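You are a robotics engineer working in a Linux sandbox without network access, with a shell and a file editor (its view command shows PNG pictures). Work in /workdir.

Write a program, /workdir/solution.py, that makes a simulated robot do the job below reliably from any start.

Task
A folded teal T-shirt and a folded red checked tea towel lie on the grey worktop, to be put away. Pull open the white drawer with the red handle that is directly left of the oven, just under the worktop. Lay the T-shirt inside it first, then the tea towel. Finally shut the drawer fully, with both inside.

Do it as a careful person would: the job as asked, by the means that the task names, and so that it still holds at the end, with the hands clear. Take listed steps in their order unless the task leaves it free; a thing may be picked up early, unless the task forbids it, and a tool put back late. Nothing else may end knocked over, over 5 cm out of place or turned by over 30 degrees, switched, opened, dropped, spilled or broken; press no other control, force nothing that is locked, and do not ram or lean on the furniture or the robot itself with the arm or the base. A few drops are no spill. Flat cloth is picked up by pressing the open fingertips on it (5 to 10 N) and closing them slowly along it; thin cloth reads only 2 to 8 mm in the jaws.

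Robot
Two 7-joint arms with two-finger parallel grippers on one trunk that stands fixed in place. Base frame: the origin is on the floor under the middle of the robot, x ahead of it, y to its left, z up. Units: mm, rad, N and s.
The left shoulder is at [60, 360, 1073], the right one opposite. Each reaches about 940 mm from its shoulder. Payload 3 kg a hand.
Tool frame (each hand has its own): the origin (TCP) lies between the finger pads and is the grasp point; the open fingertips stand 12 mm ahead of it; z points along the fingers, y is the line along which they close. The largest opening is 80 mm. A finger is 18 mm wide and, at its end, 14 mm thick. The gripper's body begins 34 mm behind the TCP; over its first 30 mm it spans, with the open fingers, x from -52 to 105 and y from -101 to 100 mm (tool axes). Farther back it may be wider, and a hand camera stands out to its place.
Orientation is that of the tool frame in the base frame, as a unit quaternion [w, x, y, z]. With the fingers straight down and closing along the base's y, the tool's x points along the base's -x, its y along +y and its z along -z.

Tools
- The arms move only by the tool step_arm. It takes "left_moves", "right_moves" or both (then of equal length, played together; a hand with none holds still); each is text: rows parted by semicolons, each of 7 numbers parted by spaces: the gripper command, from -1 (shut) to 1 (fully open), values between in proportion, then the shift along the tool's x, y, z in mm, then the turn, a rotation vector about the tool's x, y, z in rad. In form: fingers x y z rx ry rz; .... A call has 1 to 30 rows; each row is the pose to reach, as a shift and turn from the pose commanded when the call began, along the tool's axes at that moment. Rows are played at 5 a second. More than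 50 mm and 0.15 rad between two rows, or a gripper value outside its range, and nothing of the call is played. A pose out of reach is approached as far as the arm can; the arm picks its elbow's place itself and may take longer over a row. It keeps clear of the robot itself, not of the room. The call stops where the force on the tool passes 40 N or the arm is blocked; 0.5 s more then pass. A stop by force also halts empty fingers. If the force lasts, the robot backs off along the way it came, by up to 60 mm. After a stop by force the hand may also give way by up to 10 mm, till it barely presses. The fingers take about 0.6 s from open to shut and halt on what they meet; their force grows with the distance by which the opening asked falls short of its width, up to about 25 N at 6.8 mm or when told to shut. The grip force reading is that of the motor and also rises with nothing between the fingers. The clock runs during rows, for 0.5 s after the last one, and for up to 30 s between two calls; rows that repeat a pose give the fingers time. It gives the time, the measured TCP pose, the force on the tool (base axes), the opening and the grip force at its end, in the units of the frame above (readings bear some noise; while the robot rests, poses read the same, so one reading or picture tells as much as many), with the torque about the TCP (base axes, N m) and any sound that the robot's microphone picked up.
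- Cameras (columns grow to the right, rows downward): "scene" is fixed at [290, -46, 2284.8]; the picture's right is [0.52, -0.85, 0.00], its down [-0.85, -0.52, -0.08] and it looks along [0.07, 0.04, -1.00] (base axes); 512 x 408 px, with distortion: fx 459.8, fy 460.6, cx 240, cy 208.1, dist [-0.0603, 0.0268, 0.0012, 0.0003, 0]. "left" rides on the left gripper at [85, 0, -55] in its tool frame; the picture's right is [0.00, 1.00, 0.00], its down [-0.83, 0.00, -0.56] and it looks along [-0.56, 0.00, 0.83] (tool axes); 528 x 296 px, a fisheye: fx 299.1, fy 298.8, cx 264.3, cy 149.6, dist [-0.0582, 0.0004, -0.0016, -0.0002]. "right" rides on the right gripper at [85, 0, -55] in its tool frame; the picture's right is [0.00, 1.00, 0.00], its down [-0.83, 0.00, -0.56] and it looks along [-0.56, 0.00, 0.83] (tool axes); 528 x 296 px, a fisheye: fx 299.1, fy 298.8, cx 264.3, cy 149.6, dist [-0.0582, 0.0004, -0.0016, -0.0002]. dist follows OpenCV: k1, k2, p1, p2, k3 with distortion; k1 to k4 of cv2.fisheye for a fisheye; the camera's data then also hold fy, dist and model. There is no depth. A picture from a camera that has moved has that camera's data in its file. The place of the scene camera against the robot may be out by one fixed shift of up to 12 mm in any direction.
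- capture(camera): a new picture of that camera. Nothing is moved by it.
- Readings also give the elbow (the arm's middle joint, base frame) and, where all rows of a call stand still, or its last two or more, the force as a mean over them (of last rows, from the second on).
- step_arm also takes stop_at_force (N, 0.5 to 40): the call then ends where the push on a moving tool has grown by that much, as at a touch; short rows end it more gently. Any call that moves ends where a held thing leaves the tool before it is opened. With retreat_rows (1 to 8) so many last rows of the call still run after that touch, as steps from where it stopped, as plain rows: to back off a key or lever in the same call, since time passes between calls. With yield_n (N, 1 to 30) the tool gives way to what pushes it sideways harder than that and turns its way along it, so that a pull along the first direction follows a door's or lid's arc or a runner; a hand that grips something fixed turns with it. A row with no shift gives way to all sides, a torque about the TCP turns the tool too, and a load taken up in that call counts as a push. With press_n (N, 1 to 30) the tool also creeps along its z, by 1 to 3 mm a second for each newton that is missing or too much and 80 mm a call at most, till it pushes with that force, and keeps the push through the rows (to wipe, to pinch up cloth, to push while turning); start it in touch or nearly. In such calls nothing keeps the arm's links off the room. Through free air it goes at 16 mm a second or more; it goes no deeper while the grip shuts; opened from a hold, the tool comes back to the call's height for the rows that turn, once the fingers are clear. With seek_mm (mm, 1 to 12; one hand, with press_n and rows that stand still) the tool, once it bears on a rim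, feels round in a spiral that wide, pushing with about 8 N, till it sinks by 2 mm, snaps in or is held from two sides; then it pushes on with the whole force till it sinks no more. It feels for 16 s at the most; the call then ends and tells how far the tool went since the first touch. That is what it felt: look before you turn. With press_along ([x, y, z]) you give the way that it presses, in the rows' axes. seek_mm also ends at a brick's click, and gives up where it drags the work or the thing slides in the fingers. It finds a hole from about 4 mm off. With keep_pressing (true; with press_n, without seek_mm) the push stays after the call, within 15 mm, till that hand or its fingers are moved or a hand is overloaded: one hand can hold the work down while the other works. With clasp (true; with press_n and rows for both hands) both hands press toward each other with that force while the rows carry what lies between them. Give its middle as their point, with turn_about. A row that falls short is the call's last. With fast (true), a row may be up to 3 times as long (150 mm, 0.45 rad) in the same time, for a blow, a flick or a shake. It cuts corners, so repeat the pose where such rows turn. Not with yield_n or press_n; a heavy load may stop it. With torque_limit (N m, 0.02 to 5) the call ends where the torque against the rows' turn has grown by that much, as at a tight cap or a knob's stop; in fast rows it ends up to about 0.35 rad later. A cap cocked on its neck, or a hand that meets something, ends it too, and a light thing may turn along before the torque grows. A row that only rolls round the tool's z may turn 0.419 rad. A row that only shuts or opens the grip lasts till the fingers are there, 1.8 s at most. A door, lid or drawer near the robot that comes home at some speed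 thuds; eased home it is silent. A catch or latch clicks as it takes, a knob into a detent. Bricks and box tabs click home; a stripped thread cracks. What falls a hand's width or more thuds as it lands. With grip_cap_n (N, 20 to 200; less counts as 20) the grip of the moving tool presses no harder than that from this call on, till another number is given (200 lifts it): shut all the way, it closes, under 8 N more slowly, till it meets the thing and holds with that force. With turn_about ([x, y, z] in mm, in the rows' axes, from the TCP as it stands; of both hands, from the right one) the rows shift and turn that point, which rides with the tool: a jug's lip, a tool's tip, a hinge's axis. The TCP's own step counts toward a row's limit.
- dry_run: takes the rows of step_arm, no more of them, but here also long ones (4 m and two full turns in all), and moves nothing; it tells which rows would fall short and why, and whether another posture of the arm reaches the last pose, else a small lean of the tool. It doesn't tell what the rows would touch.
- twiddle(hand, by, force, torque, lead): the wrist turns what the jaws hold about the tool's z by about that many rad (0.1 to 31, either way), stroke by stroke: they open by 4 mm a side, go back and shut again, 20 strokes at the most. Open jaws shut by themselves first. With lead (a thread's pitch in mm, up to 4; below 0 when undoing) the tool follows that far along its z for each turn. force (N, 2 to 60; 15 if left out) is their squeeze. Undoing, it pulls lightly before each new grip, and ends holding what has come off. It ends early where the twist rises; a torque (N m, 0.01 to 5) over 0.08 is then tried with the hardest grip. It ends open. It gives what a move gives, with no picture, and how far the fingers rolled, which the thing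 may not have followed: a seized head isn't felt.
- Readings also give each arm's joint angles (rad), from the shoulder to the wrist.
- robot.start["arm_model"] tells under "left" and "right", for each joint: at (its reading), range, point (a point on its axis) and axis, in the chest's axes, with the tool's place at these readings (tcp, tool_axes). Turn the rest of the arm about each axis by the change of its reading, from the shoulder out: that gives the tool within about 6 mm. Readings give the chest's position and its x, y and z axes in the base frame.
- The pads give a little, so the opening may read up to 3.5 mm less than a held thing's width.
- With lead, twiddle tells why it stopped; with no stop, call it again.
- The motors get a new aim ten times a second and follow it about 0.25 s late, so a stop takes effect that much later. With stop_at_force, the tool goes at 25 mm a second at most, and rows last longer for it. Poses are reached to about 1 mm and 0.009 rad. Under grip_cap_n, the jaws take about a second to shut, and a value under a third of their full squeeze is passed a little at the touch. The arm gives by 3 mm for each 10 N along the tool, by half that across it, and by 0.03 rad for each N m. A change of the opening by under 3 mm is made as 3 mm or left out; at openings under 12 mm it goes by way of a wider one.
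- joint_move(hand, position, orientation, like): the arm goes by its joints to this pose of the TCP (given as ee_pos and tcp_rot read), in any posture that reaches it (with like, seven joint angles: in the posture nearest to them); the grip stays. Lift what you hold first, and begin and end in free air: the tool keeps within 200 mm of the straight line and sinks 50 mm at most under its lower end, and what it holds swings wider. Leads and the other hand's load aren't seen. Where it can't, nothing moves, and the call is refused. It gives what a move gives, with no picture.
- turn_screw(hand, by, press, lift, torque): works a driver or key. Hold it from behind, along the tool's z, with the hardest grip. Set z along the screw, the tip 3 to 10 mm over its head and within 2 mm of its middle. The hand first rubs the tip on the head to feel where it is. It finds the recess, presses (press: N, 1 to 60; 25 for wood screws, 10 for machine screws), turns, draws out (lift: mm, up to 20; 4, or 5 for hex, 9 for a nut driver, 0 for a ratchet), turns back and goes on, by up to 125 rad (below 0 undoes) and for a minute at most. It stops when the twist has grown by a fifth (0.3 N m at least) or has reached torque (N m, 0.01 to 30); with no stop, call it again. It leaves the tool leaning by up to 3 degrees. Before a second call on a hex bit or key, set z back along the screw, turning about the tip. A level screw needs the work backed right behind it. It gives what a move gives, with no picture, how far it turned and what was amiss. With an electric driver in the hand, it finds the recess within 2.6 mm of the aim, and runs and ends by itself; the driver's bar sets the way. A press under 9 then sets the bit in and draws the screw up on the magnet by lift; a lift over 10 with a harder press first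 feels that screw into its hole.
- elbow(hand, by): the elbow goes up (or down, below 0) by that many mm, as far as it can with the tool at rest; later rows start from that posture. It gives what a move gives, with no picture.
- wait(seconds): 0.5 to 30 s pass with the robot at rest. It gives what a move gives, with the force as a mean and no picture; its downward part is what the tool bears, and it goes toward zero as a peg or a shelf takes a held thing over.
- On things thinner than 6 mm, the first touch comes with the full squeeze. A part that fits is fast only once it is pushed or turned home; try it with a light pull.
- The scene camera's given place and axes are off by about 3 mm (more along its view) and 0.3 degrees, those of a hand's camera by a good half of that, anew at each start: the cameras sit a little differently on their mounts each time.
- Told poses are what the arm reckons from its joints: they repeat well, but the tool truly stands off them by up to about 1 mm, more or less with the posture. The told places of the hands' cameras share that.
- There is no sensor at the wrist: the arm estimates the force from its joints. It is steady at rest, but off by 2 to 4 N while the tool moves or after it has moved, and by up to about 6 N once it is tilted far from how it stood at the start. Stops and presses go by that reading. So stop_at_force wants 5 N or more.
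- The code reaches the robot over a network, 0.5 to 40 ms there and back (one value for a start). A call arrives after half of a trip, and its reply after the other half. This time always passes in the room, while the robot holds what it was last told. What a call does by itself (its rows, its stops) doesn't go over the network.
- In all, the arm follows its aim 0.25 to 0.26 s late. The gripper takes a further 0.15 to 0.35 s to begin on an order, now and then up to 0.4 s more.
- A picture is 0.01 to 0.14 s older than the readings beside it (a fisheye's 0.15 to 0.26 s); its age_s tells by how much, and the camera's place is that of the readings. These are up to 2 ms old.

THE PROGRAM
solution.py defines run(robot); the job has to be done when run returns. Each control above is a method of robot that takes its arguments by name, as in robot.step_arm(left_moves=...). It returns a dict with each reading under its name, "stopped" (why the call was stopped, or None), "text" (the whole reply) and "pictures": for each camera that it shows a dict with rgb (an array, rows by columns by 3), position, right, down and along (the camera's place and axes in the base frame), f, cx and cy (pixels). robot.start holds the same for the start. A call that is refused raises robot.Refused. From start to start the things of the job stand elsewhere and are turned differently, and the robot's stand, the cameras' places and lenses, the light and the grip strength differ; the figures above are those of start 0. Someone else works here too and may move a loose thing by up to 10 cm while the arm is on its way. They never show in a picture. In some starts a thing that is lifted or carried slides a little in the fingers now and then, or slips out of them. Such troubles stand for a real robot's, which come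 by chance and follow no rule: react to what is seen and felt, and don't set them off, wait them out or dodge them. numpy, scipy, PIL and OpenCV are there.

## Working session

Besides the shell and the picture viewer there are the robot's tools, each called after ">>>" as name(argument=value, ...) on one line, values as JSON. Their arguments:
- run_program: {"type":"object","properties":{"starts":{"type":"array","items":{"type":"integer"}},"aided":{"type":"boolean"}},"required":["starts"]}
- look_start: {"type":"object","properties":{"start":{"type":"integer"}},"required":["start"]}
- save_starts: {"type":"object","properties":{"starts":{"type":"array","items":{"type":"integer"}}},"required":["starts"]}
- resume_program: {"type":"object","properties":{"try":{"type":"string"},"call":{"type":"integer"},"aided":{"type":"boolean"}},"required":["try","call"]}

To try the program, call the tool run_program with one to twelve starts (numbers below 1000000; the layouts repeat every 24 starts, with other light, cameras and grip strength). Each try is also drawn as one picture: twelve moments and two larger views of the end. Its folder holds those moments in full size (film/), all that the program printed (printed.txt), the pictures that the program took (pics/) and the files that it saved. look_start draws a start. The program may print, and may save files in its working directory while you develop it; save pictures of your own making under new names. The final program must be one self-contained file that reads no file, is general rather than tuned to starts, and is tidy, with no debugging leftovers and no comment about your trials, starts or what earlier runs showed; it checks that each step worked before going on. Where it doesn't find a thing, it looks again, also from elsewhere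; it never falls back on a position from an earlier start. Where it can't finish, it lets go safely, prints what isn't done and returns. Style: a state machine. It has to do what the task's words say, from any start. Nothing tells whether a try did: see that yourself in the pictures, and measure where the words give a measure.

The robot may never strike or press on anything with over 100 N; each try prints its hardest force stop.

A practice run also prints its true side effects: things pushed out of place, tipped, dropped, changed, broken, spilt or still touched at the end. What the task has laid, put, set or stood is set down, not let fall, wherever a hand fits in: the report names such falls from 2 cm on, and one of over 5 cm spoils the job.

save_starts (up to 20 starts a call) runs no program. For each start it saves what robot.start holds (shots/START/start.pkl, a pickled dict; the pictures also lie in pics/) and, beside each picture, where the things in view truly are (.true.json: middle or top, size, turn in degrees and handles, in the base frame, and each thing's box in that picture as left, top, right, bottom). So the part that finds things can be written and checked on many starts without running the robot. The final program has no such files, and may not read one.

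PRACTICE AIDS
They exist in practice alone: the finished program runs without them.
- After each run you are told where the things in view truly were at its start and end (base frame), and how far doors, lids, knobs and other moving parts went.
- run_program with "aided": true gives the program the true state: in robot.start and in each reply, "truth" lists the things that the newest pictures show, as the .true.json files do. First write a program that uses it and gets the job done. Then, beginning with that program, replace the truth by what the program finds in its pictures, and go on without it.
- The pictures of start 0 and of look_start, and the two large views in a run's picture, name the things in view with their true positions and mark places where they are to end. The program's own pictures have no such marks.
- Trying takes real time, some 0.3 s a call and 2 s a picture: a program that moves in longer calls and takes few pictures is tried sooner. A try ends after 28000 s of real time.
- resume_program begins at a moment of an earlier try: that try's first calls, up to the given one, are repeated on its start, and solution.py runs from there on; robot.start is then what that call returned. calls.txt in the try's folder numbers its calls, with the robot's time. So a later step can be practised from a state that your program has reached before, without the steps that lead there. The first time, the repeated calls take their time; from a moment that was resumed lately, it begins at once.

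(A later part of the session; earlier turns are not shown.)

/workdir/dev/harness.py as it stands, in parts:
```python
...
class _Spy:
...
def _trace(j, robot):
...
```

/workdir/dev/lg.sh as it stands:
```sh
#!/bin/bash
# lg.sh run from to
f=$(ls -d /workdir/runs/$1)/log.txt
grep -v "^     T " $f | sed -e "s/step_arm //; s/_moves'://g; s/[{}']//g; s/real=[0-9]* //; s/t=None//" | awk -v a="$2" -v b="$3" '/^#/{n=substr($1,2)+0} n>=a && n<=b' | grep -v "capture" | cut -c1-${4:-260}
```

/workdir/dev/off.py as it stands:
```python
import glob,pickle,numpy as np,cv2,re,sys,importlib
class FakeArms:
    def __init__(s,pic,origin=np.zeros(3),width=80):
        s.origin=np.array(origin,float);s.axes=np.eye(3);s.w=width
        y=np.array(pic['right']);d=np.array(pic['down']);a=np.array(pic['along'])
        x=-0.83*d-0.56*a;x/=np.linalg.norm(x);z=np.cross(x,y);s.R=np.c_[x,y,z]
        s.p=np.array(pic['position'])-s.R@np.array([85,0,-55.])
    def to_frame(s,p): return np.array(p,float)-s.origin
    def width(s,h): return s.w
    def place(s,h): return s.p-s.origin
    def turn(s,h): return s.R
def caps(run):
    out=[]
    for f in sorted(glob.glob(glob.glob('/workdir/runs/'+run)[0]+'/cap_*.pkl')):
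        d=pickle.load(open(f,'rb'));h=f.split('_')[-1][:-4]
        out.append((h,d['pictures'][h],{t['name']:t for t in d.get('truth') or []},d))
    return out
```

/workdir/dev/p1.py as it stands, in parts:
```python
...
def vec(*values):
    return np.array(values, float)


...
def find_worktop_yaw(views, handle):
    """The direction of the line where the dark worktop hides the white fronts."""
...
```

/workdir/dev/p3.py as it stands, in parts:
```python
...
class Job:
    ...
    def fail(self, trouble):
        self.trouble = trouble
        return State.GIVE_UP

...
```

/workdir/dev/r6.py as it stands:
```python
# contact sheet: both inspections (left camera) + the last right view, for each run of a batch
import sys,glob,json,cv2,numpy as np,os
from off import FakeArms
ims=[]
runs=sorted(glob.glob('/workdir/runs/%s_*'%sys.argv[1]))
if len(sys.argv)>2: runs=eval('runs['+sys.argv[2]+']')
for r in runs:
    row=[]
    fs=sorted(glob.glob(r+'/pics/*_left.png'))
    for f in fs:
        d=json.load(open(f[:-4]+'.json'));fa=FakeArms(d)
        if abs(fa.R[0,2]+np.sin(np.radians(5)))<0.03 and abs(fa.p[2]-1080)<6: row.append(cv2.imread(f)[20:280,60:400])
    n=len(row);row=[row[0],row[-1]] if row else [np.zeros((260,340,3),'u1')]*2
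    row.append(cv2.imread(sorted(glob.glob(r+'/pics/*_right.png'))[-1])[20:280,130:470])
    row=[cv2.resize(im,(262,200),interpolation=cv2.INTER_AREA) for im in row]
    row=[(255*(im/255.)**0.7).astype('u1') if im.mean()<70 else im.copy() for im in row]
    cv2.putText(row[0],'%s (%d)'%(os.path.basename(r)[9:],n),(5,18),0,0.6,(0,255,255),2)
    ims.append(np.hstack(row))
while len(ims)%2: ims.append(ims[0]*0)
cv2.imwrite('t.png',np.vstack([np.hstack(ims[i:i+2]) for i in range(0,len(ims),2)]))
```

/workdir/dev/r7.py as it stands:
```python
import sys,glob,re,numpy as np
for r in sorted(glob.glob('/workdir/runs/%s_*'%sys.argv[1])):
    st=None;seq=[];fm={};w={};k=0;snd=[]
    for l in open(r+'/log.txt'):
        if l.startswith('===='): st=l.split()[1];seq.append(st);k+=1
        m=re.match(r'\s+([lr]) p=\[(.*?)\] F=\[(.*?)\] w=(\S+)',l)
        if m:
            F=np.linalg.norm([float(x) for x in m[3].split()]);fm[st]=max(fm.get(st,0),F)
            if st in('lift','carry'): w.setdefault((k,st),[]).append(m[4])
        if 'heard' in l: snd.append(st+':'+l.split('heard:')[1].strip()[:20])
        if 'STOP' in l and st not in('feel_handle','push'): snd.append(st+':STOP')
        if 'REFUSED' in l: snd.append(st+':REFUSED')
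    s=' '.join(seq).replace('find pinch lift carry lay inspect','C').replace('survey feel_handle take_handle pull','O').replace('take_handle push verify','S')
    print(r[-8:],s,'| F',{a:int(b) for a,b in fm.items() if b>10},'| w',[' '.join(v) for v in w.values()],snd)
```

>>> run_program(starts=[1008,1033,1058,1083,1108,1134,1159,1186,1213,1242,1267,1293])

```text
start 1008: the program ran to its end; ended at 125 s after 82 calls; force stops 0; side effects: none; picture: runs/014_start1008/film.png
truly, at the start (base frame, mm): cooker side drawer middle [758.0, -80.0, 778.0], slid to 0.0 (shut 0.0, open 405.0); t-shirt middle [738.0, 182.0, 903.0], its own corners (two of the hem, then the upper outer ends) [[924.0, 137.0, 898.0], [926.0, 226.0, 898.0], [774.0, 116.0, 903.0], [785.0, 247.0, 899.0]], the middle of its top edge [893.0, 181.0, 896.0], 28% lying open; tea towel middle [750.0, -178.0, 893.0], its own corners [[583.0, -64.0, 891.0], [585.0, -69.0, 893.0], [592.0, -68.0, 894.0], [596.0, -68.0, 896.0]], 27% lying open; oven mode dial middle [544.0, -390.0, 807.0], turned to 0.0 degrees (shut 0.0, open 270.0); hob power key middle [644.0, -530.0, 896.0], slid to -0.0 (shut 0.0, open 2.0); hob minus key middle [644.0, -570.0, 896.0], slid to -0.0 (shut 0.0, open 2.0); hob plus key middle [644.0, -610.0, 896.0], slid to -0.0 (shut 0.0, open 2.0); moka pot middle [805.0, -515.0, 940.0], turned -105.0 degrees; hob one zone key middle [644.0, -670.0, 896.0], slid to -0.0 (shut 0.0, open 2.0)
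truly, at the end (base frame, mm): cooker side drawer middle [758.0, -80.0, 778.0], slid to 0.0 (shut 0.0, open 405.0); oven mode dial middle [544.0, -390.0, 807.0], turned to 0.0 degrees (shut 0.0, open 270.0)
truly, parts that move: cooker side drawer slides from 0 (shut) to 405 (open) mm: 0 at the start, 0 to 366 on the way, 0 at the end; oven mode dial turns from 0 (shut) to 270 (open) degrees: 0 at the start, 0 to 0 on the way, 0 at the end; hob power key slides from 0 (shut) to 2 (open) mm: -0 at the start, -0 to -0 on the way, -0 at the end; hob minus key slides from 0 (shut) to 2 (open) mm: -0 at the start, -0 to -0 on the way, -0 at the end; hob plus key slides from 0 (shut) to 2 (open) mm: -0 at the start, -0 to -0 on the way, -0 at the end; hob one zone key slides from 0 (shut) to 2 (open) mm: -0 at the start, -0 to -0 on the way, -0 at the end; moka pot lid turns from 0 (shut) to 105 (open) degrees: -0 at the start, -0 to -0 on the way, -0 at the end; hob two zone key slides from 0 (shut) to 2 (open) mm: -0 at the start, -0 to -0 on the way, -0 at the end
The T-shirt and the tea towel are in the drawer, and it is shut.
survey feel_handle take_handle pull find pinch lift carry lay inspect find pinch lift carry lay inspect take_handle push verify t=124.6

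start 1033: the program ran to its end; ended at 129 s after 91 calls; force stops 0; side effects: none; picture: runs/014_start1033/film.png
truly, at the start (base frame, mm): cooker side drawer middle [808.0, 70.0, 778.0], slid to 0.0 (shut 0.0, open 405.0); t-shirt middle [788.0, 332.0, 903.0], its own corners (two of the hem, then the upper outer ends) [[974.0, 287.0, 898.0], [976.0, 376.0, 898.0], [824.0, 266.0, 903.0], [835.0, 397.0, 899.0]], the middle of its top edge [943.0, 331.0, 896.0], 28% lying open; tea towel middle [800.0, -28.0, 893.0], its own corners [[633.0, 86.0, 891.0], [635.0, 81.0, 893.0], [642.0, 82.0, 894.0], [646.0, 82.0, 896.0]], 27% lying open; oven mode dial middle [594.0, -240.0, 807.0], turned to -0.0 degrees (shut 0.0, open 270.0); hob power key middle [694.0, -380.0, 896.0], slid to -0.0 (shut 0.0, open 2.0); hob minus key middle [694.0, -420.0, 896.0], slid to -0.0 (shut 0.0, open 2.0); hob plus key middle [694.0, -460.0, 896.0], slid to -0.0 (shut 0.0, open 2.0); moka pot middle [855.0, -365.0, 940.0], turned -105.0 degrees; hob one zone key middle [694.0, -520.0, 896.0], slid to -0.0 (shut 0.0, open 2.0)
truly, at the end (base frame, mm): cooker side drawer middle [808.0, 70.0, 778.0], slid to 0.2 (shut 0.0, open 405.0); oven mode dial middle [594.0, -240.0, 807.0], turned to -0.0 degrees (shut 0.0, open 270.0); hob power key middle [694.0, -380.0, 896.0], slid to -0.0 (shut 0.0, open 2.0); hob minus key middle [694.0, -420.0, 896.0], slid to -0.0 (shut 0.0, open 2.0)
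truly, parts that move: cooker side drawer slides from 0 (shut) to 405 (open) mm: 0 at the start, 0 to 403.9 on the way, 0.2 at the end; oven mode dial turns from 0 (shut) to 270 (open) degrees: -0 at the start, -0 to -0 on the way, -0 at the end; hob power key slides from 0 (shut) to 2 (open) mm: -0 at the start, -0 to -0 on the way, -0 at the end; hob minus key slides from 0 (shut) to 2 (open) mm: -0 at the start, -0 to -0 on the way, -0 at the end; hob plus key slides from 0 (shut) to 2 (open) mm: -0 at the start, -0 to -0 on the way, -0 at the end; hob one zone key slides from 0 (shut) to 2 (open) mm: -0 at the start, -0 to -0 on the way, -0 at the end; cooker side door turns from 0 (shut) to 92 (open) degrees: 0 at the start, 0 to 0 on the way, 0 at the end; dishwasher start button slides from 0 (shut) to 2 (open) mm: -0 at the start, -0 to -0 on the way, -0 at the end
The T-shirt and the tea towel are in the drawer, and it is shut.
survey feel_handle take_handle pull find pinch lift carry lay inspect find pinch lift carry lay inspect take_handle push verify t=129.0

start 1058: the program ran to its end; ended at 139 s after 88 calls; force stops 0; side effects: none; picture: runs/014_start1058/film.png
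truly, at the start (base frame, mm): cooker side drawer middle [858.0, -80.0, 778.0], slid to 0.0 (shut 0.0, open 405.0); t-shirt middle [838.0, 182.0, 903.0], its own corners (two of the hem, then the upper outer ends) [[1024.0, 137.0, 898.0], [1026.0, 226.0, 898.0], [874.0, 116.0, 903.0], [885.0, 246.0, 899.0]], the middle of its top edge [993.0, 181.0, 896.0], 28% lying open; tea towel middle [850.0, -179.0, 893.0], its own corners [[683.0, -65.0, 891.0], [685.0, -69.0, 893.0], [692.0, -68.0, 894.0], [696.0, -68.0, 896.0]], 27% lying open; oven mode dial middle [643.0, -390.0, 807.0], turned to -0.0 degrees (shut 0.0, open 270.0); hob power key middle [744.0, -530.0, 896.0], slid to -0.0 (shut 0.0, open 2.0); hob minus key middle [744.0, -570.0, 896.0], slid to -0.0 (shut 0.0, open 2.0); hob plus key middle [744.0, -610.0, 896.0], slid to -0.0 (shut 0.0, open 2.0)
truly, at the end (base frame, mm): cooker side drawer middle [858.0, -80.0, 778.0], slid to 0.0 (shut 0.0, open 405.0); oven mode dial middle [643.0, -390.0, 807.0], turned to -0.0 degrees (shut 0.0, open 270.0)
truly, parts that move: cooker side drawer slides from 0 (shut) to 405 (open) mm: 0 at the start, 0 to 398.5 on the way, 0 at the end; oven mode dial turns from 0 (shut) to 270 (open) degrees: -0 at the start, -0 to -0 on the way, -0 at the end; hob power key slides from 0 (shut) to 2 (open) mm: -0 at the start, -0 to -0 on the way, -0 at the end; hob minus key slides from 0 (shut) to 2 (open) mm: -0 at the start, -0 to -0 on the way, -0 at the end; hob plus key slides from 0 (shut) to 2 (open) mm: -0 at the start, -0 to -0 on the way, -0 at the end; cooker side door turns from 0 (shut) to 92 (open) degrees: 0 at the start, 0 to 0 on the way, 0 at the end; dishwasher start button slides from 0 (shut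) to 2 (open) mm: -0 at the start, -0 to -0 on the way, -0 at the end; moka pot lid turns from 0 (shut) to 105 (open) degrees: -0 at the start, -0 to -0 on the way, -0 at the end
The T-shirt and the tea towel are in the drawer, and it is shut.
survey feel_handle take_handle pull find pinch lift carry lay inspect find pinch lift carry lay inspect take_handle push verify t=139.0

start 1083: the program ran to its end; ended at 135 s after 86 calls; force stops 0; side effects: none; picture: runs/014_start1083/film.png
truly, at the start (base frame, mm): cooker side drawer middle [758.0, 20.0, 778.0], slid to 0.0 (shut 0.0, open 405.0); t-shirt middle [738.0, 282.0, 903.0], its own corners (two of the hem, then the upper outer ends) [[924.0, 237.0, 898.0], [926.0, 326.0, 898.0], [774.0, 216.0, 903.0], [785.0, 346.0, 899.0]], the middle of its top edge [893.0, 281.0, 896.0], 28% lying open; tea towel middle [750.0, -79.0, 893.0], its own corners [[583.0, 36.0, 891.0], [585.0, 31.0, 893.0], [592.0, 32.0, 894.0], [596.0, 32.0, 896.0]], 27% lying open; oven mode dial middle [544.0, -290.0, 807.0], turned to 0.0 degrees (shut 0.0, open 270.0); hob power key middle [644.0, -430.0, 896.0], slid to -0.0 (shut 0.0, open 2.0); moka pot middle [805.0, -415.0, 940.0], turned -105.0 degrees; hob minus key middle [644.0, -470.0, 896.0], slid to -0.0 (shut 0.0, open 2.0); hob plus key middle [644.0, -510.0, 896.0], slid to -0.0 (shut 0.0, open 2.0)
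truly, at the end (base frame, mm): cooker side drawer middle [758.0, 20.0, 778.0], slid to 0.0 (shut 0.0, open 405.0); oven mode dial middle [544.0, -290.0, 807.0], turned to 0.0 degrees (shut 0.0, open 270.0); hob power key middle [644.0, -430.0, 896.0], slid to -0.0 (shut 0.0, open 2.0); hob minus key middle [644.0, -470.0, 896.0], slid to -0.0 (shut 0.0, open 2.0)
truly, parts that move: cooker side drawer slides from 0 (shut) to 405 (open) mm: 0 at the start, 0 to 366.6 on the way, 0 at the end; oven mode dial turns from 0 (shut) to 270 (open) degrees: 0 at the start, 0 to 0 on the way, 0 at the end; hob power key slides from 0 (shut) to 2 (open) mm: -0 at the start, -0 to -0 on the way, -0 at the end; hob minus key slides from 0 (shut) to 2 (open) mm: -0 at the start, -0 to -0 on the way, -0 at the end; hob plus key slides from 0 (shut) to 2 (open) mm: -0 at the start, -0 to -0 on the way, -0 at the end; dishwasher start button slides from 0 (shut) to 2 (open) mm: -0 at the start, -0 to -0 on the way, -0 at the end; cooker side door turns from 0 (shut) to 92 (open) degrees: 0 at the start, 0 to 0 on the way, 0 at the end; moka pot lid turns from 0 (shut) to 105 (open) degrees: -0 at the start, -0 to -0 on the way, -0 at the end
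The T-shirt and the tea towel are in the drawer, and it is shut.
survey feel_handle take_handle pull find pinch lift carry lay inspect find pinch lift carry lay inspect take_handle push verify t=135.2

start 1108: the program ran to its end; ended at 139 s after 85 calls; force stops 0; side effects: none; picture: runs/014_start1108/film.png
truly, at the start (base frame, mm): cooker side drawer middle [858.0, -130.0, 778.0], slid to 0.0 (shut 0.0, open 405.0); t-shirt middle [838.0, 132.0, 903.0], its own corners (two of the hem, then the upper outer ends) [[1024.0, 87.0, 898.0], [1026.0, 176.0, 898.0], [874.0, 66.0, 903.0], [885.0, 197.0, 899.0]], the middle of its top edge [993.0, 131.0, 896.0], 28% lying open; tea towel middle [850.0, -228.0, 893.0], its own corners [[683.0, -114.0, 891.0], [685.0, -119.0, 893.0], [692.0, -118.0, 894.0], [696.0, -118.0, 896.0]], 27% lying open; oven mode dial middle [644.0, -440.0, 807.0], turned to 0.0 degrees (shut 0.0, open 270.0); hob power key middle [744.0, -580.0, 896.0], slid to -0.0 (shut 0.0, open 2.0); hob minus key middle [744.0, -620.0, 896.0], slid to -0.0 (shut 0.0, open 2.0)
truly, at the end (base frame, mm): cooker side drawer middle [858.0, -130.0, 778.0], slid to 0.0 (shut 0.0, open 405.0); oven mode dial middle [644.0, -440.0, 807.0], turned to 0.0 degrees (shut 0.0, open 270.0)
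truly, parts that move: cooker side drawer slides from 0 (shut) to 405 (open) mm: 0 at the start, 0 to 397.7 on the way, 0 at the end; oven mode dial turns from 0 (shut) to 270 (open) degrees: 0 at the start, 0 to 0 on the way, 0 at the end; hob power key slides from 0 (shut) to 2 (open) mm: -0 at the start, -0 to -0 on the way, -0 at the end; hob minus key slides from 0 (shut) to 2 (open) mm: -0 at the start, -0 to -0 on the way, -0 at the end; hob plus key slides from 0 (shut) to 2 (open) mm: -0 at the start, -0 to -0 on the way, -0 at the end; cooker side door turns from 0 (shut) to 92 (open) degrees: 0 at the start, 0 to 0 on the way, 0 at the end; dishwasher start button slides from 0 (shut) to 2 (open) mm: -0 at the start, -0 to -0 on the way, -0 at the end; moka pot lid turns from 0 (shut) to 105 (open) degrees: -0 at the start, -0 to -0 on the way, -0 at the end
The T-shirt and the tea towel are in the drawer, and it is shut.
survey feel_handle take_handle pull find pinch lift carry lay inspect find pinch lift carry lay inspect take_handle push verify t=139.1

start 1134: the program ran to its end; ended at 138 s after 85 calls; force stops 0; side effects: none; picture: runs/014_start1134/film.png
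truly, at the start (base frame, mm): cooker side drawer middle [808.0, -30.0, 778.0], slid to 0.0 (shut 0.0, open 405.0); t-shirt middle [788.0, 232.0, 903.0], its own corners (two of the hem, then the upper outer ends) [[974.0, 187.0, 898.0], [976.0, 276.0, 898.0], [824.0, 166.0, 903.0], [835.0, 297.0, 899.0]], the middle of its top edge [943.0, 231.0, 896.0], 28% lying open; tea towel middle [800.0, -128.0, 893.0], its own corners [[633.0, -14.0, 891.0], [635.0, -19.0, 893.0], [642.0, -18.0, 894.0], [646.0, -18.0, 896.0]], 27% lying open; oven mode dial middle [594.0, -340.0, 807.0], turned to 0.0 degrees (shut 0.0, open 270.0); hob minus key middle [694.0, -520.0, 896.0], slid to -0.0 (shut 0.0, open 2.0); hob plus key middle [694.0, -560.0, 896.0], slid to -0.0 (shut 0.0, open 2.0); moka pot middle [855.0, -465.0, 940.0], turned -105.0 degrees; hob one zone key middle [694.0, -620.0, 896.0], slid to -0.0 (shut 0.0, open 2.0); hob two zone key middle [694.0, -660.0, 896.0], slid to -0.0 (shut 0.0, open 2.0); oven temperature dial middle [594.0, -680.0, 807.0], turned to -0.0 degrees (shut 0.0, open 260.0); hob three zone key middle [694.0, -700.0, 896.0], slid to -0.0 (shut 0.0, open 2.0); hob four zone key middle [694.0, -740.0, 896.0], slid to -0.0 (shut 0.0, open 2.0)
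truly, at the end (base frame, mm): cooker side drawer middle [808.0, -30.0, 778.0], slid to 0.1 (shut 0.0, open 405.0); oven mode dial middle [594.0, -340.0, 807.0], turned to 0.0 degrees (shut 0.0, open 270.0)
truly, parts that move: cooker side drawer slides from 0 (shut) to 405 (open) mm: 0 at the start, 0 to 397.7 on the way, 0.1 at the end; oven mode dial turns from 0 (shut) to 270 (open) degrees: 0 at the start, 0 to 0 on the way, 0 at the end; hob minus key slides from 0 (shut) to 2 (open) mm: -0 at the start, -0 to -0 on the way, -0 at the end; hob plus key slides from 0 (shut) to 2 (open) mm: -0 at the start, -0 to -0 on the way, -0 at the end; hob one zone key slides from 0 (shut) to 2 (open) mm: -0 at the start, -0 to -0 on the way, -0 at the end; hob two zone key slides from 0 (shut) to 2 (open) mm: -0 at the start, -0 to -0 on the way, -0 at the end; oven temperature dial turns from 0 (shut) to 260 (open) degrees: -0 at the start, -0 to -0 on the way, -0 at the end; hob three zone key slides from 0 (shut) to 2 (open) mm: -0 at the start, -0 to -0 on the way, -0 at the end
The T-shirt and the tea towel are in the drawer, and it is shut.
survey feel_handle take_handle pull find pinch lift carry lay inspect find pinch lift carry lay inspect take_handle push verify t=138.0

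start 1159: the program ran to its end; ended at 130 s after 81 calls; force stops 0; side effects: none; picture: runs/014_start1159/film.png
truly, at the start (base frame, mm): cooker side drawer middle [808.0, -30.0, 778.0], slid to 0.0 (shut 0.0, open 405.0); t-shirt middle [788.0, 232.0, 903.0], its own corners (two of the hem, then the upper outer ends) [[974.0, 187.0, 898.0], [976.0, 276.0, 898.0], [824.0, 166.0, 903.0], [835.0, 297.0, 899.0]], the middle of its top edge [943.0, 231.0, 896.0], 28% lying open; tea towel middle [800.0, -128.0, 893.0], its own corners [[633.0, -14.0, 891.0], [635.0, -19.0, 893.0], [642.0, -18.0, 894.0], [646.0, -18.0, 896.0]], 27% lying open; oven mode dial middle [594.0, -340.0, 807.0], turned to 0.0 degrees (shut 0.0, open 270.0); hob power key middle [694.0, -480.0, 896.0], slid to -0.0 (shut 0.0, open 2.0); hob minus key middle [694.0, -520.0, 896.0], slid to -0.0 (shut 0.0, open 2.0); hob plus key middle [694.0, -560.0, 896.0], slid to -0.0 (shut 0.0, open 2.0); hob one zone key middle [694.0, -620.0, 896.0], slid to -0.0 (shut 0.0, open 2.0); moka pot middle [855.0, -514.0, 940.0], turned -105.0 degrees; moka pot top middle [849.0, -538.0, 1034.0], turned -105.0 degrees; hob two zone key middle [694.0, -660.0, 896.0], slid to -0.0 (shut 0.0, open 2.0); oven temperature dial middle [594.0, -680.0, 807.0], turned to 0.0 degrees (shut 0.0, open 260.0); hob three zone key middle [694.0, -700.0, 896.0], slid to -0.0 (shut 0.0, open 2.0); hob four zone key middle [694.0, -740.0, 896.0], slid to -0.0 (shut 0.0, open 2.0)
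truly, at the end (base frame, mm): cooker side drawer middle [808.0, -30.0, 778.0], slid to -0.0 (shut 0.0, open 405.0); oven mode dial middle [594.0, -340.0, 807.0], turned to 0.0 degrees (shut 0.0, open 270.0)
truly, parts that move: cooker side drawer slides from 0 (shut) to 405 (open) mm: 0 at the start, 0 to 396.6 on the way, -0 at the end; oven mode dial turns from 0 (shut) to 270 (open) degrees: 0 at the start, 0 to 0 on the way, 0 at the end; hob power key slides from 0 (shut) to 2 (open) mm: -0 at the start, -0 to -0 on the way, -0 at the end; hob minus key slides from 0 (shut) to 2 (open) mm: -0 at the start, -0 to -0 on the way, -0 at the end; hob plus key slides from 0 (shut) to 2 (open) mm: -0 at the start, -0 to -0 on the way, -0 at the end; hob one zone key slides from 0 (shut) to 2 (open) mm: -0 at the start, -0 to -0 on the way, -0 at the end; hob two zone key slides from 0 (shut) to 2 (open) mm: -0 at the start, -0 to -0 on the way, -0 at the end; oven temperature dial turns from 0 (shut) to 260 (open) degrees: 0 at the start, 0 to 0 on the way, 0 at the end
The T-shirt and the tea towel are in the drawer, and it is shut.
survey feel_handle take_handle pull find pinch lift carry lay inspect find pinch lift carry lay inspect take_handle push verify t=129.8

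start 1186: the program ran to its end; ended at 129 s after 84 calls; force stops 0; side effects: none; picture: runs/014_start1186/film.png
truly, at the start (base frame, mm): cooker side drawer middle [858.0, -30.0, 778.0], slid to 0.0 (shut 0.0, open 405.0); t-shirt middle [838.0, 232.0, 903.0], its own corners (two of the hem, then the upper outer ends) [[1024.0, 187.0, 898.0], [1026.0, 276.0, 898.0], [874.0, 166.0, 903.0], [885.0, 296.0, 899.0]], the middle of its top edge [993.0, 231.0, 896.0], 28% lying open; tea towel middle [850.0, -129.0, 893.0], its own corners [[683.0, -15.0, 891.0], [685.0, -19.0, 893.0], [692.0, -18.0, 894.0], [696.0, -18.0, 896.0]], 27% lying open; oven mode dial middle [644.0, -340.0, 807.0], turned to 0.0 degrees (shut 0.0, open 270.0); hob power key middle [744.0, -480.0, 896.0], slid to -0.0 (shut 0.0, open 2.0); hob minus key middle [744.0, -520.0, 896.0], slid to -0.0 (shut 0.0, open 2.0); hob plus key middle [744.0, -560.0, 896.0], slid to -0.0 (shut 0.0, open 2.0); moka pot top middle [898.0, -489.0, 1034.0], turned -105.0 degrees; moka pot middle [905.0, -465.0, 940.0], turned -105.0 degrees; moka pot lid middle [904.0, -466.0, 1087.0], turned to -0.0 degrees (shut 0.0, open 105.0); hob one zone key middle [744.0, -620.0, 896.0], slid to -0.0 (shut 0.0, open 2.0); hob two zone key middle [744.0, -660.0, 896.0], slid to -0.0 (shut 0.0, open 2.0); oven temperature dial middle [643.0, -680.0, 807.0], turned to 0.0 degrees (shut 0.0, open 260.0)
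truly, at the end (base frame, mm): cooker side drawer middle [858.0, -30.0, 778.0], slid to -0.0 (shut 0.0, open 405.0); oven mode dial middle [644.0, -340.0, 807.0], turned to 0.0 degrees (shut 0.0, open 270.0)
truly, parts that move: cooker side drawer slides from 0 (shut) to 405 (open) mm: 0 at the start, 0 to 397.6 on the way, -0 at the end; oven mode dial turns from 0 (shut) to 270 (open) degrees: 0 at the start, 0 to 0 on the way, 0 at the end; hob power key slides from 0 (shut) to 2 (open) mm: -0 at the start, -0 to -0 on the way, -0 at the end; hob minus key slides from 0 (shut) to 2 (open) mm: -0 at the start, -0 to -0 on the way, -0 at the end; hob plus key slides from 0 (shut) to 2 (open) mm: -0 at the start, -0 to -0 on the way, -0 at the end; moka pot lid turns from 0 (shut) to 105 (open) degrees: -0 at the start, -0 to -0 on the way, -0 at the end; hob one zone key slides from 0 (shut) to 2 (open) mm: -0 at the start, -0 to -0 on the way, -0 at the end; hob two zone key slides from 0 (shut) to 2 (open) mm: -0 at the start, -0 to -0 on the way, -0 at the end
The T-shirt and the tea towel are in the drawer, and it is shut.
survey feel_handle take_handle pull find pinch lift carry lay inspect find pinch lift carry lay inspect take_handle push verify t=129.2

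start 1213: the program ran to its end; ended at 140 s after 89 calls; force stops 0; side effects: none; picture: runs/014_start1213/film.png
truly, at the start (base frame, mm): cooker side drawer middle [858.0, 20.0, 778.0], slid to 0.0 (shut 0.0, open 405.0); t-shirt middle [838.0, 282.0, 903.0], its own corners (two of the hem, then the upper outer ends) [[1024.0, 237.0, 898.0], [1026.0, 326.0, 898.0], [874.0, 216.0, 903.0], [885.0, 346.0, 899.0]], the middle of its top edge [993.0, 281.0, 896.0], 28% lying open; tea towel middle [850.0, -79.0, 893.0], its own corners [[683.0, 35.0, 891.0], [685.0, 31.0, 893.0], [692.0, 32.0, 894.0], [696.0, 32.0, 896.0]], 27% lying open; oven mode dial middle [644.0, -290.0, 807.0], turned to 0.0 degrees (shut 0.0, open 270.0); hob power key middle [744.0, -430.0, 896.0], slid to -0.0 (shut 0.0, open 2.0); hob minus key middle [744.0, -470.0, 896.0], slid to -0.0 (shut 0.0, open 2.0); hob plus key middle [744.0, -510.0, 896.0], slid to -0.0 (shut 0.0, open 2.0); moka pot top middle [898.0, -439.0, 1034.0], turned -105.0 degrees; moka pot middle [905.0, -415.0, 940.0], turned -105.0 degrees; moka pot lid middle [904.0, -416.0, 1087.0], turned to -0.0 degrees (shut 0.0, open 105.0); hob one zone key middle [744.0, -570.0, 896.0], slid to -0.0 (shut 0.0, open 2.0); hob two zone key middle [744.0, -610.0, 896.0], slid to -0.0 (shut 0.0, open 2.0)
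truly, at the end (base frame, mm): cooker side drawer middle [858.0, 20.0, 778.0], slid to -0.0 (shut 0.0, open 405.0); oven mode dial middle [644.0, -290.0, 807.0], turned to 0.0 degrees (shut 0.0, open 270.0)
truly, parts that move: cooker side drawer slides from 0 (shut) to 405 (open) mm: 0 at the start, 0 to 396 on the way, -0 at the end; oven mode dial turns from 0 (shut) to 270 (open) degrees: 0 at the start, 0 to 0 on the way, 0 at the end; hob power key slides from 0 (shut) to 2 (open) mm: -0 at the start, -0 to -0 on the way, -0 at the end; hob minus key slides from 0 (shut) to 2 (open) mm: -0 at the start, -0 to -0 on the way, -0 at the end; hob plus key slides from 0 (shut) to 2 (open) mm: -0 at the start, -0 to -0 on the way, -0 at the end; moka pot lid turns from 0 (shut) to 105 (open) degrees: -0 at the start, -0 to -0 on the way, -0 at the end; hob one zone key slides from 0 (shut) to 2 (open) mm: -0 at the start, -0 to -0 on the way, -0 at the end; hob two zone key slides from 0 (shut) to 2 (open) mm: -0 at the start, -0 to -0 on the way, -0 at the end
The T-shirt and the tea towel are in the drawer, and it is shut.
survey feel_handle take_handle pull find pinch lift carry lay inspect find pinch lift carry lay inspect take_handle push verify t=140.4

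start 1242: the program ran to its end; ended at 133 s after 82 calls; force stops 0; side effects: none; picture: runs/014_start1242/film.png
truly, at the start (base frame, mm): cooker side drawer middle [758.0, -80.0, 778.0], slid to 0.0 (shut 0.0, open 405.0); t-shirt middle [738.0, 182.0, 903.0], its own corners (two of the hem, then the upper outer ends) [[924.0, 137.0, 898.0], [926.0, 226.0, 898.0], [774.0, 116.0, 903.0], [785.0, 247.0, 899.0]], the middle of its top edge [893.0, 181.0, 896.0], 28% lying open; tea towel middle [750.0, -178.0, 893.0], its own corners [[583.0, -64.0, 891.0], [585.0, -69.0, 893.0], [592.0, -68.0, 894.0], [596.0, -68.0, 896.0]], 27% lying open; oven mode dial middle [544.0, -390.0, 807.0], turned to 0.0 degrees (shut 0.0, open 270.0); hob minus key middle [644.0, -570.0, 896.0], slid to -0.0 (shut 0.0, open 2.0); hob plus key middle [644.0, -610.0, 896.0], slid to -0.0 (shut 0.0, open 2.0); hob one zone key middle [644.0, -670.0, 896.0], slid to -0.0 (shut 0.0, open 2.0); hob two zone key middle [644.0, -710.0, 896.0], slid to -0.0 (shut 0.0, open 2.0); moka pot middle [805.0, -607.0, 940.0], turned -105.0 degrees; oven temperature dial middle [544.0, -730.0, 807.0], turned to -0.0 degrees (shut 0.0, open 260.0); hob three zone key middle [644.0, -750.0, 896.0], slid to -0.0 (shut 0.0, open 2.0)
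truly, at the end (base frame, mm): cooker side drawer middle [758.0, -80.0, 778.0], slid to 0.0 (shut 0.0, open 405.0); oven mode dial middle [544.0, -390.0, 807.0], turned to 0.0 degrees (shut 0.0, open 270.0)
truly, parts that move: cooker side drawer slides from 0 (shut) to 405 (open) mm: 0 at the start, 0 to 363.8 on the way, 0 at the end; oven mode dial turns from 0 (shut) to 270 (open) degrees: 0 at the start, 0 to 0 on the way, 0 at the end; hob minus key slides from 0 (shut) to 2 (open) mm: -0 at the start, -0 to -0 on the way, -0 at the end; hob plus key slides from 0 (shut) to 2 (open) mm: -0 at the start, -0 to -0 on the way, -0 at the end; hob one zone key slides from 0 (shut) to 2 (open) mm: -0 at the start, -0 to -0 on the way, -0 at the end; hob two zone key slides from 0 (shut) to 2 (open) mm: -0 at the start, -0 to -0 on the way, -0 at the end; oven temperature dial turns from 0 (shut) to 260 (open) degrees: -0 at the start, -0 to -0 on the way, -0 at the end; hob three zone key slides from 0 (shut) to 2 (open) mm: -0 at the start, -0 to -0 on the way, -0 at the end
The T-shirt and the tea towel are in the drawer, and it is shut.
survey feel_handle take_handle pull find pinch lift carry lay inspect find pinch lift carry lay inspect take_handle push verify t=133.2

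start 1267: the program ran to its end; ended at 129 s after 81 calls; force stops 0; side effects: none; picture: runs/014_start1267/film.png
truly, at the start (base frame, mm): cooker side drawer middle [758.0, -130.0, 778.0], slid to 0.0 (shut 0.0, open 405.0); t-shirt middle [738.0, 132.0, 903.0], its own corners (two of the hem, then the upper outer ends) [[924.0, 87.0, 898.0], [926.0, 176.0, 898.0], [774.0, 66.0, 903.0], [785.0, 197.0, 899.0]], the middle of its top edge [893.0, 131.0, 896.0], 28% lying open; tea towel middle [750.0, -228.0, 893.0], its own corners [[583.0, -114.0, 891.0], [585.0, -119.0, 893.0], [592.0, -118.0, 894.0], [596.0, -118.0, 896.0]], 27% lying open; oven mode dial middle [544.0, -440.0, 807.0], turned to 0.0 degrees (shut 0.0, open 270.0); hob minus key middle [644.0, -620.0, 896.0], slid to -0.0 (shut 0.0, open 2.0); hob plus key middle [644.0, -660.0, 896.0], slid to -0.0 (shut 0.0, open 2.0); hob one zone key middle [644.0, -720.0, 896.0], slid to -0.0 (shut 0.0, open 2.0); moka pot top middle [799.0, -589.0, 1034.0], turned -105.0 degrees; moka pot middle [805.0, -565.0, 940.0], turned -105.0 degrees; moka pot lid middle [804.0, -565.0, 1087.0], turned to -0.0 degrees (shut 0.0, open 105.0); hob two zone key middle [644.0, -760.0, 896.0], slid to -0.0 (shut 0.0, open 2.0); oven temperature dial middle [544.0, -780.0, 807.0], turned to -0.0 degrees (shut 0.0, open 260.0); hob three zone key middle [644.0, -800.0, 896.0], slid to -0.0 (shut 0.0, open 2.0)
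truly, at the end (base frame, mm): cooker side drawer middle [758.0, -130.0, 778.0], slid to -0.0 (shut 0.0, open 405.0); oven mode dial middle [544.0, -440.0, 807.0], turned to 0.0 degrees (shut 0.0, open 270.0)
truly, parts that move: cooker side drawer slides from 0 (shut) to 405 (open) mm: 0 at the start, 0 to 369.8 on the way, -0 at the end; oven mode dial turns from 0 (shut) to 270 (open) degrees: 0 at the start, 0 to 0 on the way, 0 at the end; hob minus key slides from 0 (shut) to 2 (open) mm: -0 at the start, -0 to -0 on the way, -0 at the end; hob plus key slides from 0 (shut) to 2 (open) mm: -0 at the start, -0 to -0 on the way, -0 at the end; hob one zone key slides from 0 (shut) to 2 (open) mm: -0 at the start, -0 to -0 on the way, -0 at the end; moka pot lid turns from 0 (shut) to 105 (open) degrees: -0 at the start, -0 to -0 on the way, -0 at the end; hob two zone key slides from 0 (shut) to 2 (open) mm: -0 at the start, -0 to -0 on the way, -0 at the end; oven temperature dial turns from 0 (shut) to 260 (open) degrees: -0 at the start, -0 to -0 on the way, -0 at the end
The T-shirt and the tea towel are in the drawer, and it is shut.
survey feel_handle take_handle pull find pinch lift carry lay inspect find pinch lift carry lay inspect take_handle push verify t=128.5

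start 1293: the program ran to its end; ended at 141 s after 92 calls; force stops 0; side effects: none; picture: runs/014_start1293/film.png
truly, at the start (base frame, mm): cooker side drawer middle [858.0, 20.0, 778.0], slid to 0.0 (shut 0.0, open 405.0); t-shirt middle [838.0, 282.0, 903.0], its own corners (two of the hem, then the upper outer ends) [[1024.0, 237.0, 898.0], [1026.0, 326.0, 898.0], [874.0, 216.0, 903.0], [885.0, 346.0, 899.0]], the middle of its top edge [993.0, 281.0, 896.0], 28% lying open; tea towel middle [850.0, -79.0, 893.0], its own corners [[683.0, 35.0, 891.0], [685.0, 31.0, 893.0], [692.0, 32.0, 894.0], [696.0, 32.0, 896.0]], 27% lying open; oven mode dial middle [644.0, -290.0, 807.0], turned to -0.0 degrees (shut 0.0, open 270.0); hob power key middle [744.0, -430.0, 896.0], slid to -0.0 (shut 0.0, open 2.0); hob minus key middle [744.0, -470.0, 896.0], slid to -0.0 (shut 0.0, open 2.0); hob plus key middle [744.0, -510.0, 896.0], slid to -0.0 (shut 0.0, open 2.0); moka pot top middle [898.0, -439.0, 1034.0], turned -105.0 degrees; moka pot middle [905.0, -415.0, 940.0], turned -105.0 degrees
truly, at the end (base frame, mm): cooker side drawer middle [858.0, 20.0, 778.0], slid to 0.0 (shut 0.0, open 405.0); oven mode dial middle [644.0, -290.0, 807.0], turned to -0.0 degrees (shut 0.0, open 270.0)
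truly, parts that move: cooker side drawer slides from 0 (shut) to 405 (open) mm: 0 at the start, 0 to 399.1 on the way, 0 at the end; oven mode dial turns from 0 (shut) to 270 (open) degrees: -0 at the start, -0 to -0 on the way, -0 at the end; hob power key slides from 0 (shut) to 2 (open) mm: -0 at the start, -0 to -0 on the way, -0 at the end; hob minus key slides from 0 (shut) to 2 (open) mm: -0 at the start, -0 to -0 on the way, -0 at the end; hob plus key slides from 0 (shut) to 2 (open) mm: -0 at the start, -0 to -0 on the way, -0 at the end; cooker side door turns from 0 (shut) to 92 (open) degrees: 0 at the start, 0 to 0 on the way, 0 at the end; dishwasher start button slides from 0 (shut) to 2 (open) mm: -0 at the start, -0 to -0 on the way, -0 at the end; moka pot lid turns from 0 (shut) to 105 (open) degrees: -0 at the start, -0 to -0 on the way, -0 at the end
The T-shirt and the tea towel are in the drawer, and it is shut.
survey feel_handle take_handle pull find pinch lift carry lay inspect find pinch lift carry lay inspect take_handle push verify t=141.2
```

```bash
cd /workdir/dev; python3 r6.py 014; python3 r7.py 014
```

```text
tart1008 O C C S | F {'pinch': 10} | w ['8.5 8.5', '8.5 8.5', '6.1 6.7', '6.1 6.7'] ['pinch:STOP', 'push:click']
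tart1033 O C C S | F {'pinch': 10} | w ['7.9 8.6', '7.9 8.6', '5.4 7.6', '5.4 7.6'] ['pinch:STOP', 'pinch:STOP', 'push:click']
tart1058 O C C S | F {'pull': 17} | w ['8.3 7.9', '8.1 7.9', '5.4 6.5', '5.4 6.3'] ['pinch:STOP', 'pinch:STOP', 'pinch:STOP', 'pinch:STOP', 'push:click']
tart1083 O C C S | F {'pull': 10} | w ['8.1 8.1', '8.1 8.1', '5.9 6.5', '5.9 6.5'] ['pinch:STOP', 'pinch:STOP', 'push:click']
tart1108 O C C S | F {'push': 11} | w ['8.8 8.0', '8.8 8.0', '5.6 7.3', '5.6 7.3'] ['pinch:STOP', 'pinch:STOP', 'pinch:STOP', 'pinch:STOP', 'push:click']
tart1134 O C C S | F {'pull': 17} | w ['8.3 7.9', '8.3 7.9', '6.5 6.5', '6.5 6.5'] ['pinch:STOP', 'pinch:STOP', 'pinch:STOP', 'pinch:STOP', 'push:click']
tart1159 O C C S | F {'pull': 11, 'pinch': 11, 'push': 11} | w ['8.6 8.6', '8.6 8.6', '6.2 7.6', '6.2 7.6'] ['push:click']
tart1186 O C C S | F {'pull': 11, 'pinch': 11} | w ['8.4 8.1', '8.2 8.1', '6.6 6.9', '6.5 6.9'] ['push:click']
tart1213 O C C S | F {'pull': 14, 'push': 10} | w ['8.7 8.4', '8.7 8.4', '5.7 8.7', '5.7 8.4'] ['push:click']
tart1242 O C C S | F {'pull': 10, 'pinch': 11, 'push': 12} | w ['9.9 8.0', '9.7 8.0', '6.5 7.7', '6.5 7.7'] ['pinch:STOP', 'push:click']
tart1267 O C C S | F {'pull': 11, 'pinch': 10, 'push': 11} | w ['8.8 8.8', '8.8 8.8', '6.5 8.2', '6.5 8.2'] ['push:click']
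tart1293 O C C S | F {'pull': 20, 'push': 13} | w ['8.7 8.7', '8.7 8.7', '6.8 6.2', '6.8 6.2'] ['pinch:STOP', 'pinch:STOP', 'pinch:STOP', 'push:click']
```

View /workdir/dev/t.png

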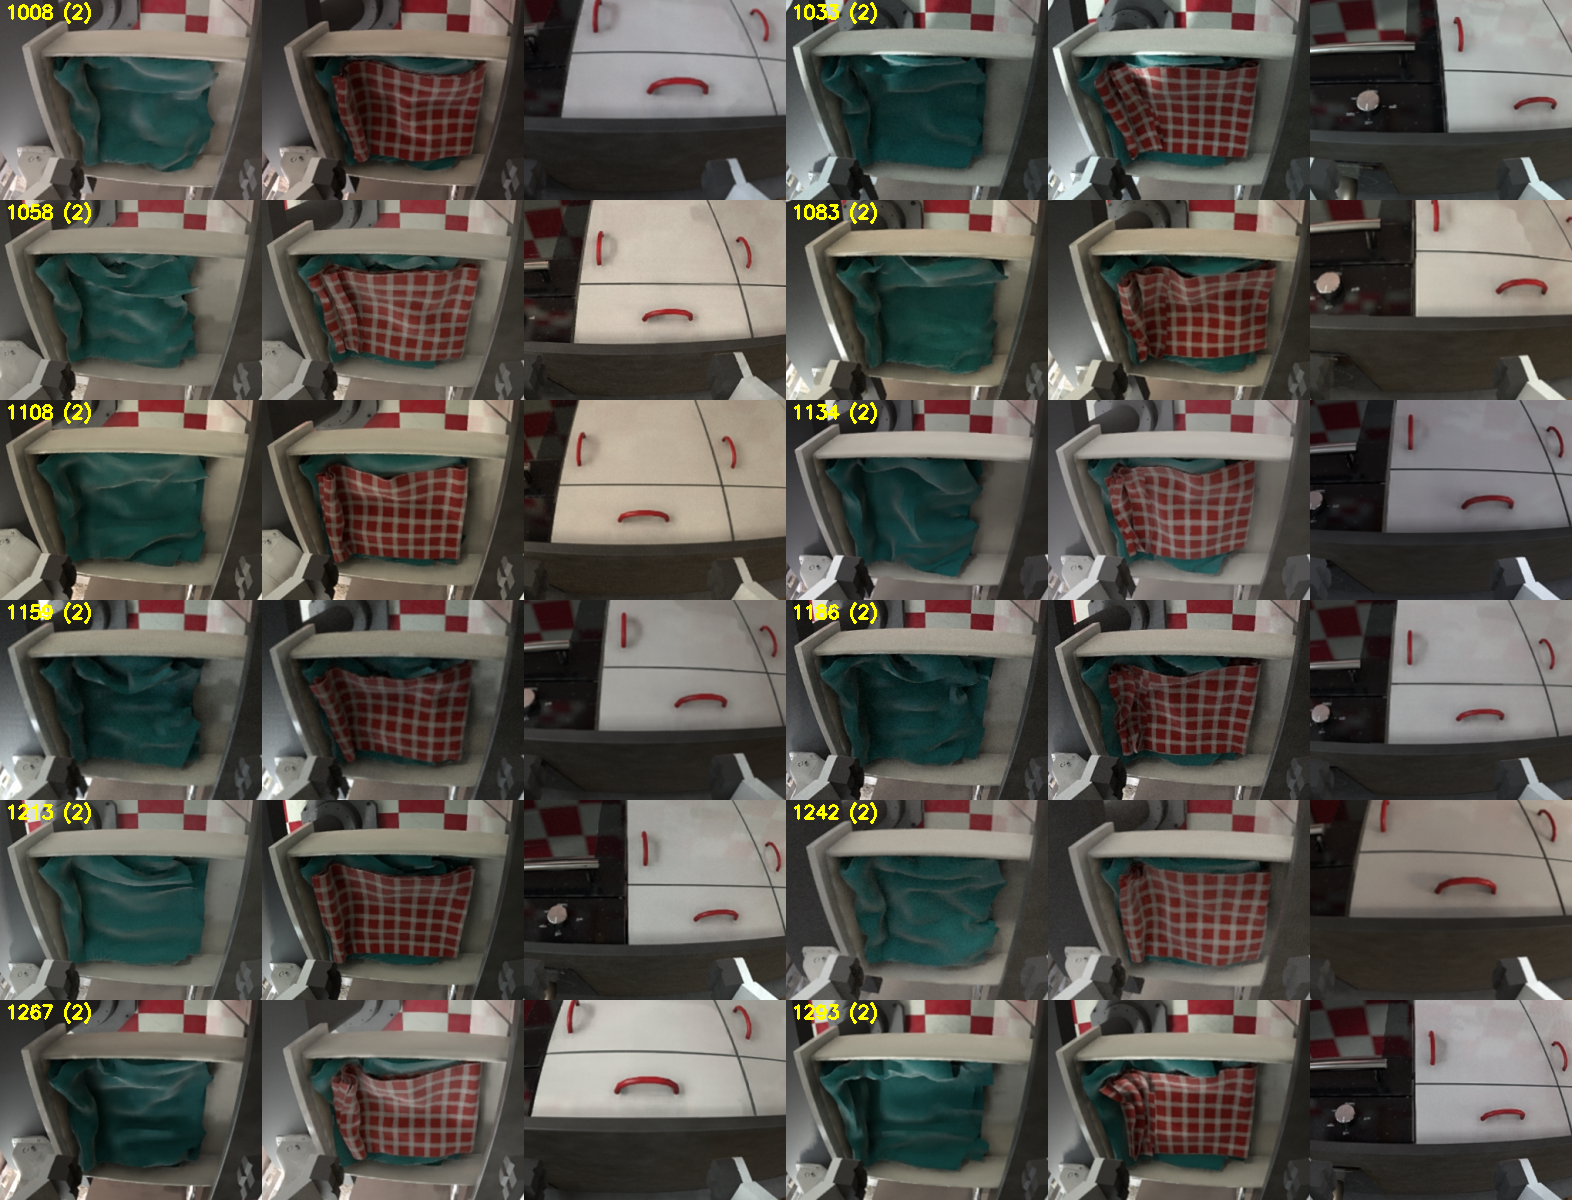

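```bash
cd /workdir/dev; for r in 014_start1033 014_start1267 014_start1293; do echo $r; ./lg.sh $r 11 22 130 | grep -v "^====" | sed 's/ q=.*//' | paste - - | cut -c1-170; done; ./lg.sh 014_start1033 76 84 130 | grep -v "^====" | sed 's/ q=.*//' | paste - - | cut -c1-170
```

```text
014_start1033
#11 right 15, stop_at_force: 7 t=16.6  STOP in row 11 (right hand): the force on the tool changed by as much as was asked; the	     r p=[556  69 810] F=[ 2 -8 -4] w=0.0 g
#12 right 2 t=17.5 	     r p=[544  70 813] F=[ 1 -5 -2] w=0.0 g=27.3
#13 right 1 t=18.8 	     r p=[544  70 813] F=[ 1 -6  0] w=43.9 g=0.1
#14 right 3 t=20.1 	     r p=[575  69 807] F=[ 0 -6 -4] w=43.9 g=0.0
#15 right 4, yield_n: 7 t=21.9 	     r p=[575  69 809] F=[ 0 -7  0] w=10.1 g=34.8
#16 right 5 t=23.4 	     r p=[556  69 809] F=[ 6 -1 -3] w=10.4 g=35.1
#17 right 5 t=24.9 	     r p=[464  69 809] F=[ 5 -2  0] w=10.4 g=35.3
#18 right 6 t=26.6 	     r p=[355  69 810] F=[4 0 1] w=10.4 g=35.3
#19 right 9 t=29.0 	     r p=[177  69 810] F=[ 5 -2  8] w=10.4 g=35.2
#20 right 1 t=30.5 	     r p=[175  69 809] F=[-3 -2 -4] w=43.9 g=0.0
#21 right 3 t=31.6 	     r p=[145  69 837] F=[ 0 -2 -1] w=44.3 g=0.1
#22 right 4 t=33.0 	     r p=[176  69 979] F=[ 1 -3 -3] w=44.3 g=0.1
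014_start1267
#11 left 15, stop_at_force: 7 t=18.0  STOP in row 13 (left hand): the force on the tool changed by as much as was asked; the 	     l p=[ 507 -125  813] F=[ 2  1 -1] w=0.0
#12 left 2 t=18.9 	     l p=[ 495 -125  815] F=[ 2  0 -1] w=0.0 g=22.8
#13 left 1 t=20.2 	     l p=[ 495 -125  815] F=[ 2  0 -2] w=43.9 g=0.1
#14 left 3 t=21.3 	     l p=[ 525 -125  810] F=[ 3  1 -2] w=43.9 g=0.1
#15 left 4, yield_n: 7 t=23.2 	     l p=[ 525 -125  808] F=[ 2  0 -3] w=10.5 g=29.4
#16 left 4 t=24.6 	     l p=[ 509 -125  809] F=[ 9 -1 -7] w=10.5 g=28.6
#17 left 5 t=26.1 	     l p=[ 414 -125  809] F=[ 7  2 -5] w=10.5 g=29.0
#18 left 6 t=27.8 	     l p=[ 305 -125  811] F=[ 3  3 -2] w=11.2 g=28.5
#19 left 8 t=29.9 	     l p=[ 158 -125  810] F=[4 8 5] w=10.9 g=28.9
#20 left 1 t=32.0 	     l p=[ 157 -125  810] F=[-1  2 -2] w=43.5 g=0.1
#21 left 3 t=33.2 	     l p=[ 125 -125  837] F=[0 0 0] w=43.9 g=0.0
#22 left 4 t=34.5 	     l p=[ 158 -124  979] F=[1 1 0] w=43.9 g=0.3
014_start1293
#11 right 15, stop_at_force: 7 t=17.3  STOP in row 6 (right hand): the force on the tool changed by as much as was asked; the 	     r p=[606  21 809] F=[1 5 1] w=0.0 g=27
#12 right 2 t=18.2 	     r p=[594  22 809] F=[2 5 2] w=0.0 g=27.9
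#13 right 1 t=19.6 	     r p=[594  22 809] F=[2 6 2] w=44.3 g=0.1
#14 right 3 t=20.7 	     r p=[625  21 803] F=[2 6 2] w=44.3 g=0.0
#15 right 4, yield_n: 7 t=22.4 	     r p=[626  21 807] F=[3 5 6] w=10.2 g=35.5
#16 right 5 t=24.0 	     r p=[607  21 807] F=[9 5 8] w=10.2 g=35.9
#17 right 5 t=25.6 	     r p=[515  21 807] F=[7 2 8] w=10.2 g=35.6
#18 right 6 t=27.3 	     r p=[404  22 808] F=[ 6  0 11] w=10.5 g=35.8
#19 right 9 t=29.6 	     r p=[226  22 808] F=[ 5 -1 20] w=10.2 g=36.0
#20 right 1 t=31.2 	     r p=[225  22 807] F=[-2  2  1] w=44.0 g=0.0
#21 right 3 t=32.4 	     r p=[195  25 834] F=[1 4 2] w=44.3 g=0.0
#22 right 4 t=34.5 	     r p=[227  25 977] F=[1 3 2] w=44.3 g=0.0
#76 right 1 t=107.2 	     r p=[176  69 979] F=[ 0 -4 -2] w=43.6 g=0.1
#77 right 4 t=108.7 	     r p=[145  70 839] F=[ 0 -2 -2] w=43.6 g=0.1
#79 right 4 t=110.0 	     r p=[167  69 808] F=[ 1 -5 -2] w=43.6 g=0.0
#80 right 4, yield_n: 7 t=111.8 	     r p=[169  70 810] F=[1 1 2] w=10.1 g=34.6
#81 right 10 t=114.3 	     r p=[352  70 810] F=[-1 -2  6] w=10.1 g=35.2
#82 right 6 t=116.0 	     r p=[464  70 809] F=[-3 -5  7] w=10.1 g=34.4
#83 right 5 t=117.5 	     r p=[555  70 809] F=[-2 -2  6] w=10.1 g=35.1
#84 right 11, stop_at_force: 12 t=119.4  STOP in row 7 (right hand): the force on the tool changed by as much as was asked; the  ~	     r p=[574  70 809] F=[ 6 -4 -6] w=1
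```

```bash
cd /workdir/dev; cat > e11.py <<'E'
def run(robot):
    H = None
    for t in robot.start["truth"]:
        if t["name"] == "t-shirt": H = (int(round((t["centre"][0] - 215 - 23) / 50)) * 50 + 23, int(round((t["centre"][1] - 262 - 20) / 50)) * 50 + 20)
    robot = _Spy(robot); j = Job(robot); G = globals()
    mode = {(523, -80): "nohandle", (573, 70): "nohandle", (523, 20): "nocloth", (623, -130): "carry", (573, -30): "lay"}[H]
    print(H, mode)
    if mode == "nohandle":
        fh = G["find_handle"]
        def fake(views):
            h = fh(views); y = None if h is None else find_worktop_yaw(views, h)
            print("  ", None if h is None else np.round(h - vec(*H, 809), 1), None if y is None else round(y, 2)); return None
        G["find_handle"] = fake
    elif mode == "nocloth":
        G["find_on_worktop"] = lambda views, cloth: None
    else:
        setattr(j, mode, lambda: j.fail("of a test"))
    _trace(j, robot)
    j.run()
E
cat p1.py p2.py p3.py harness.py e11.py > ../solution.py
```

```text
(no output)
```

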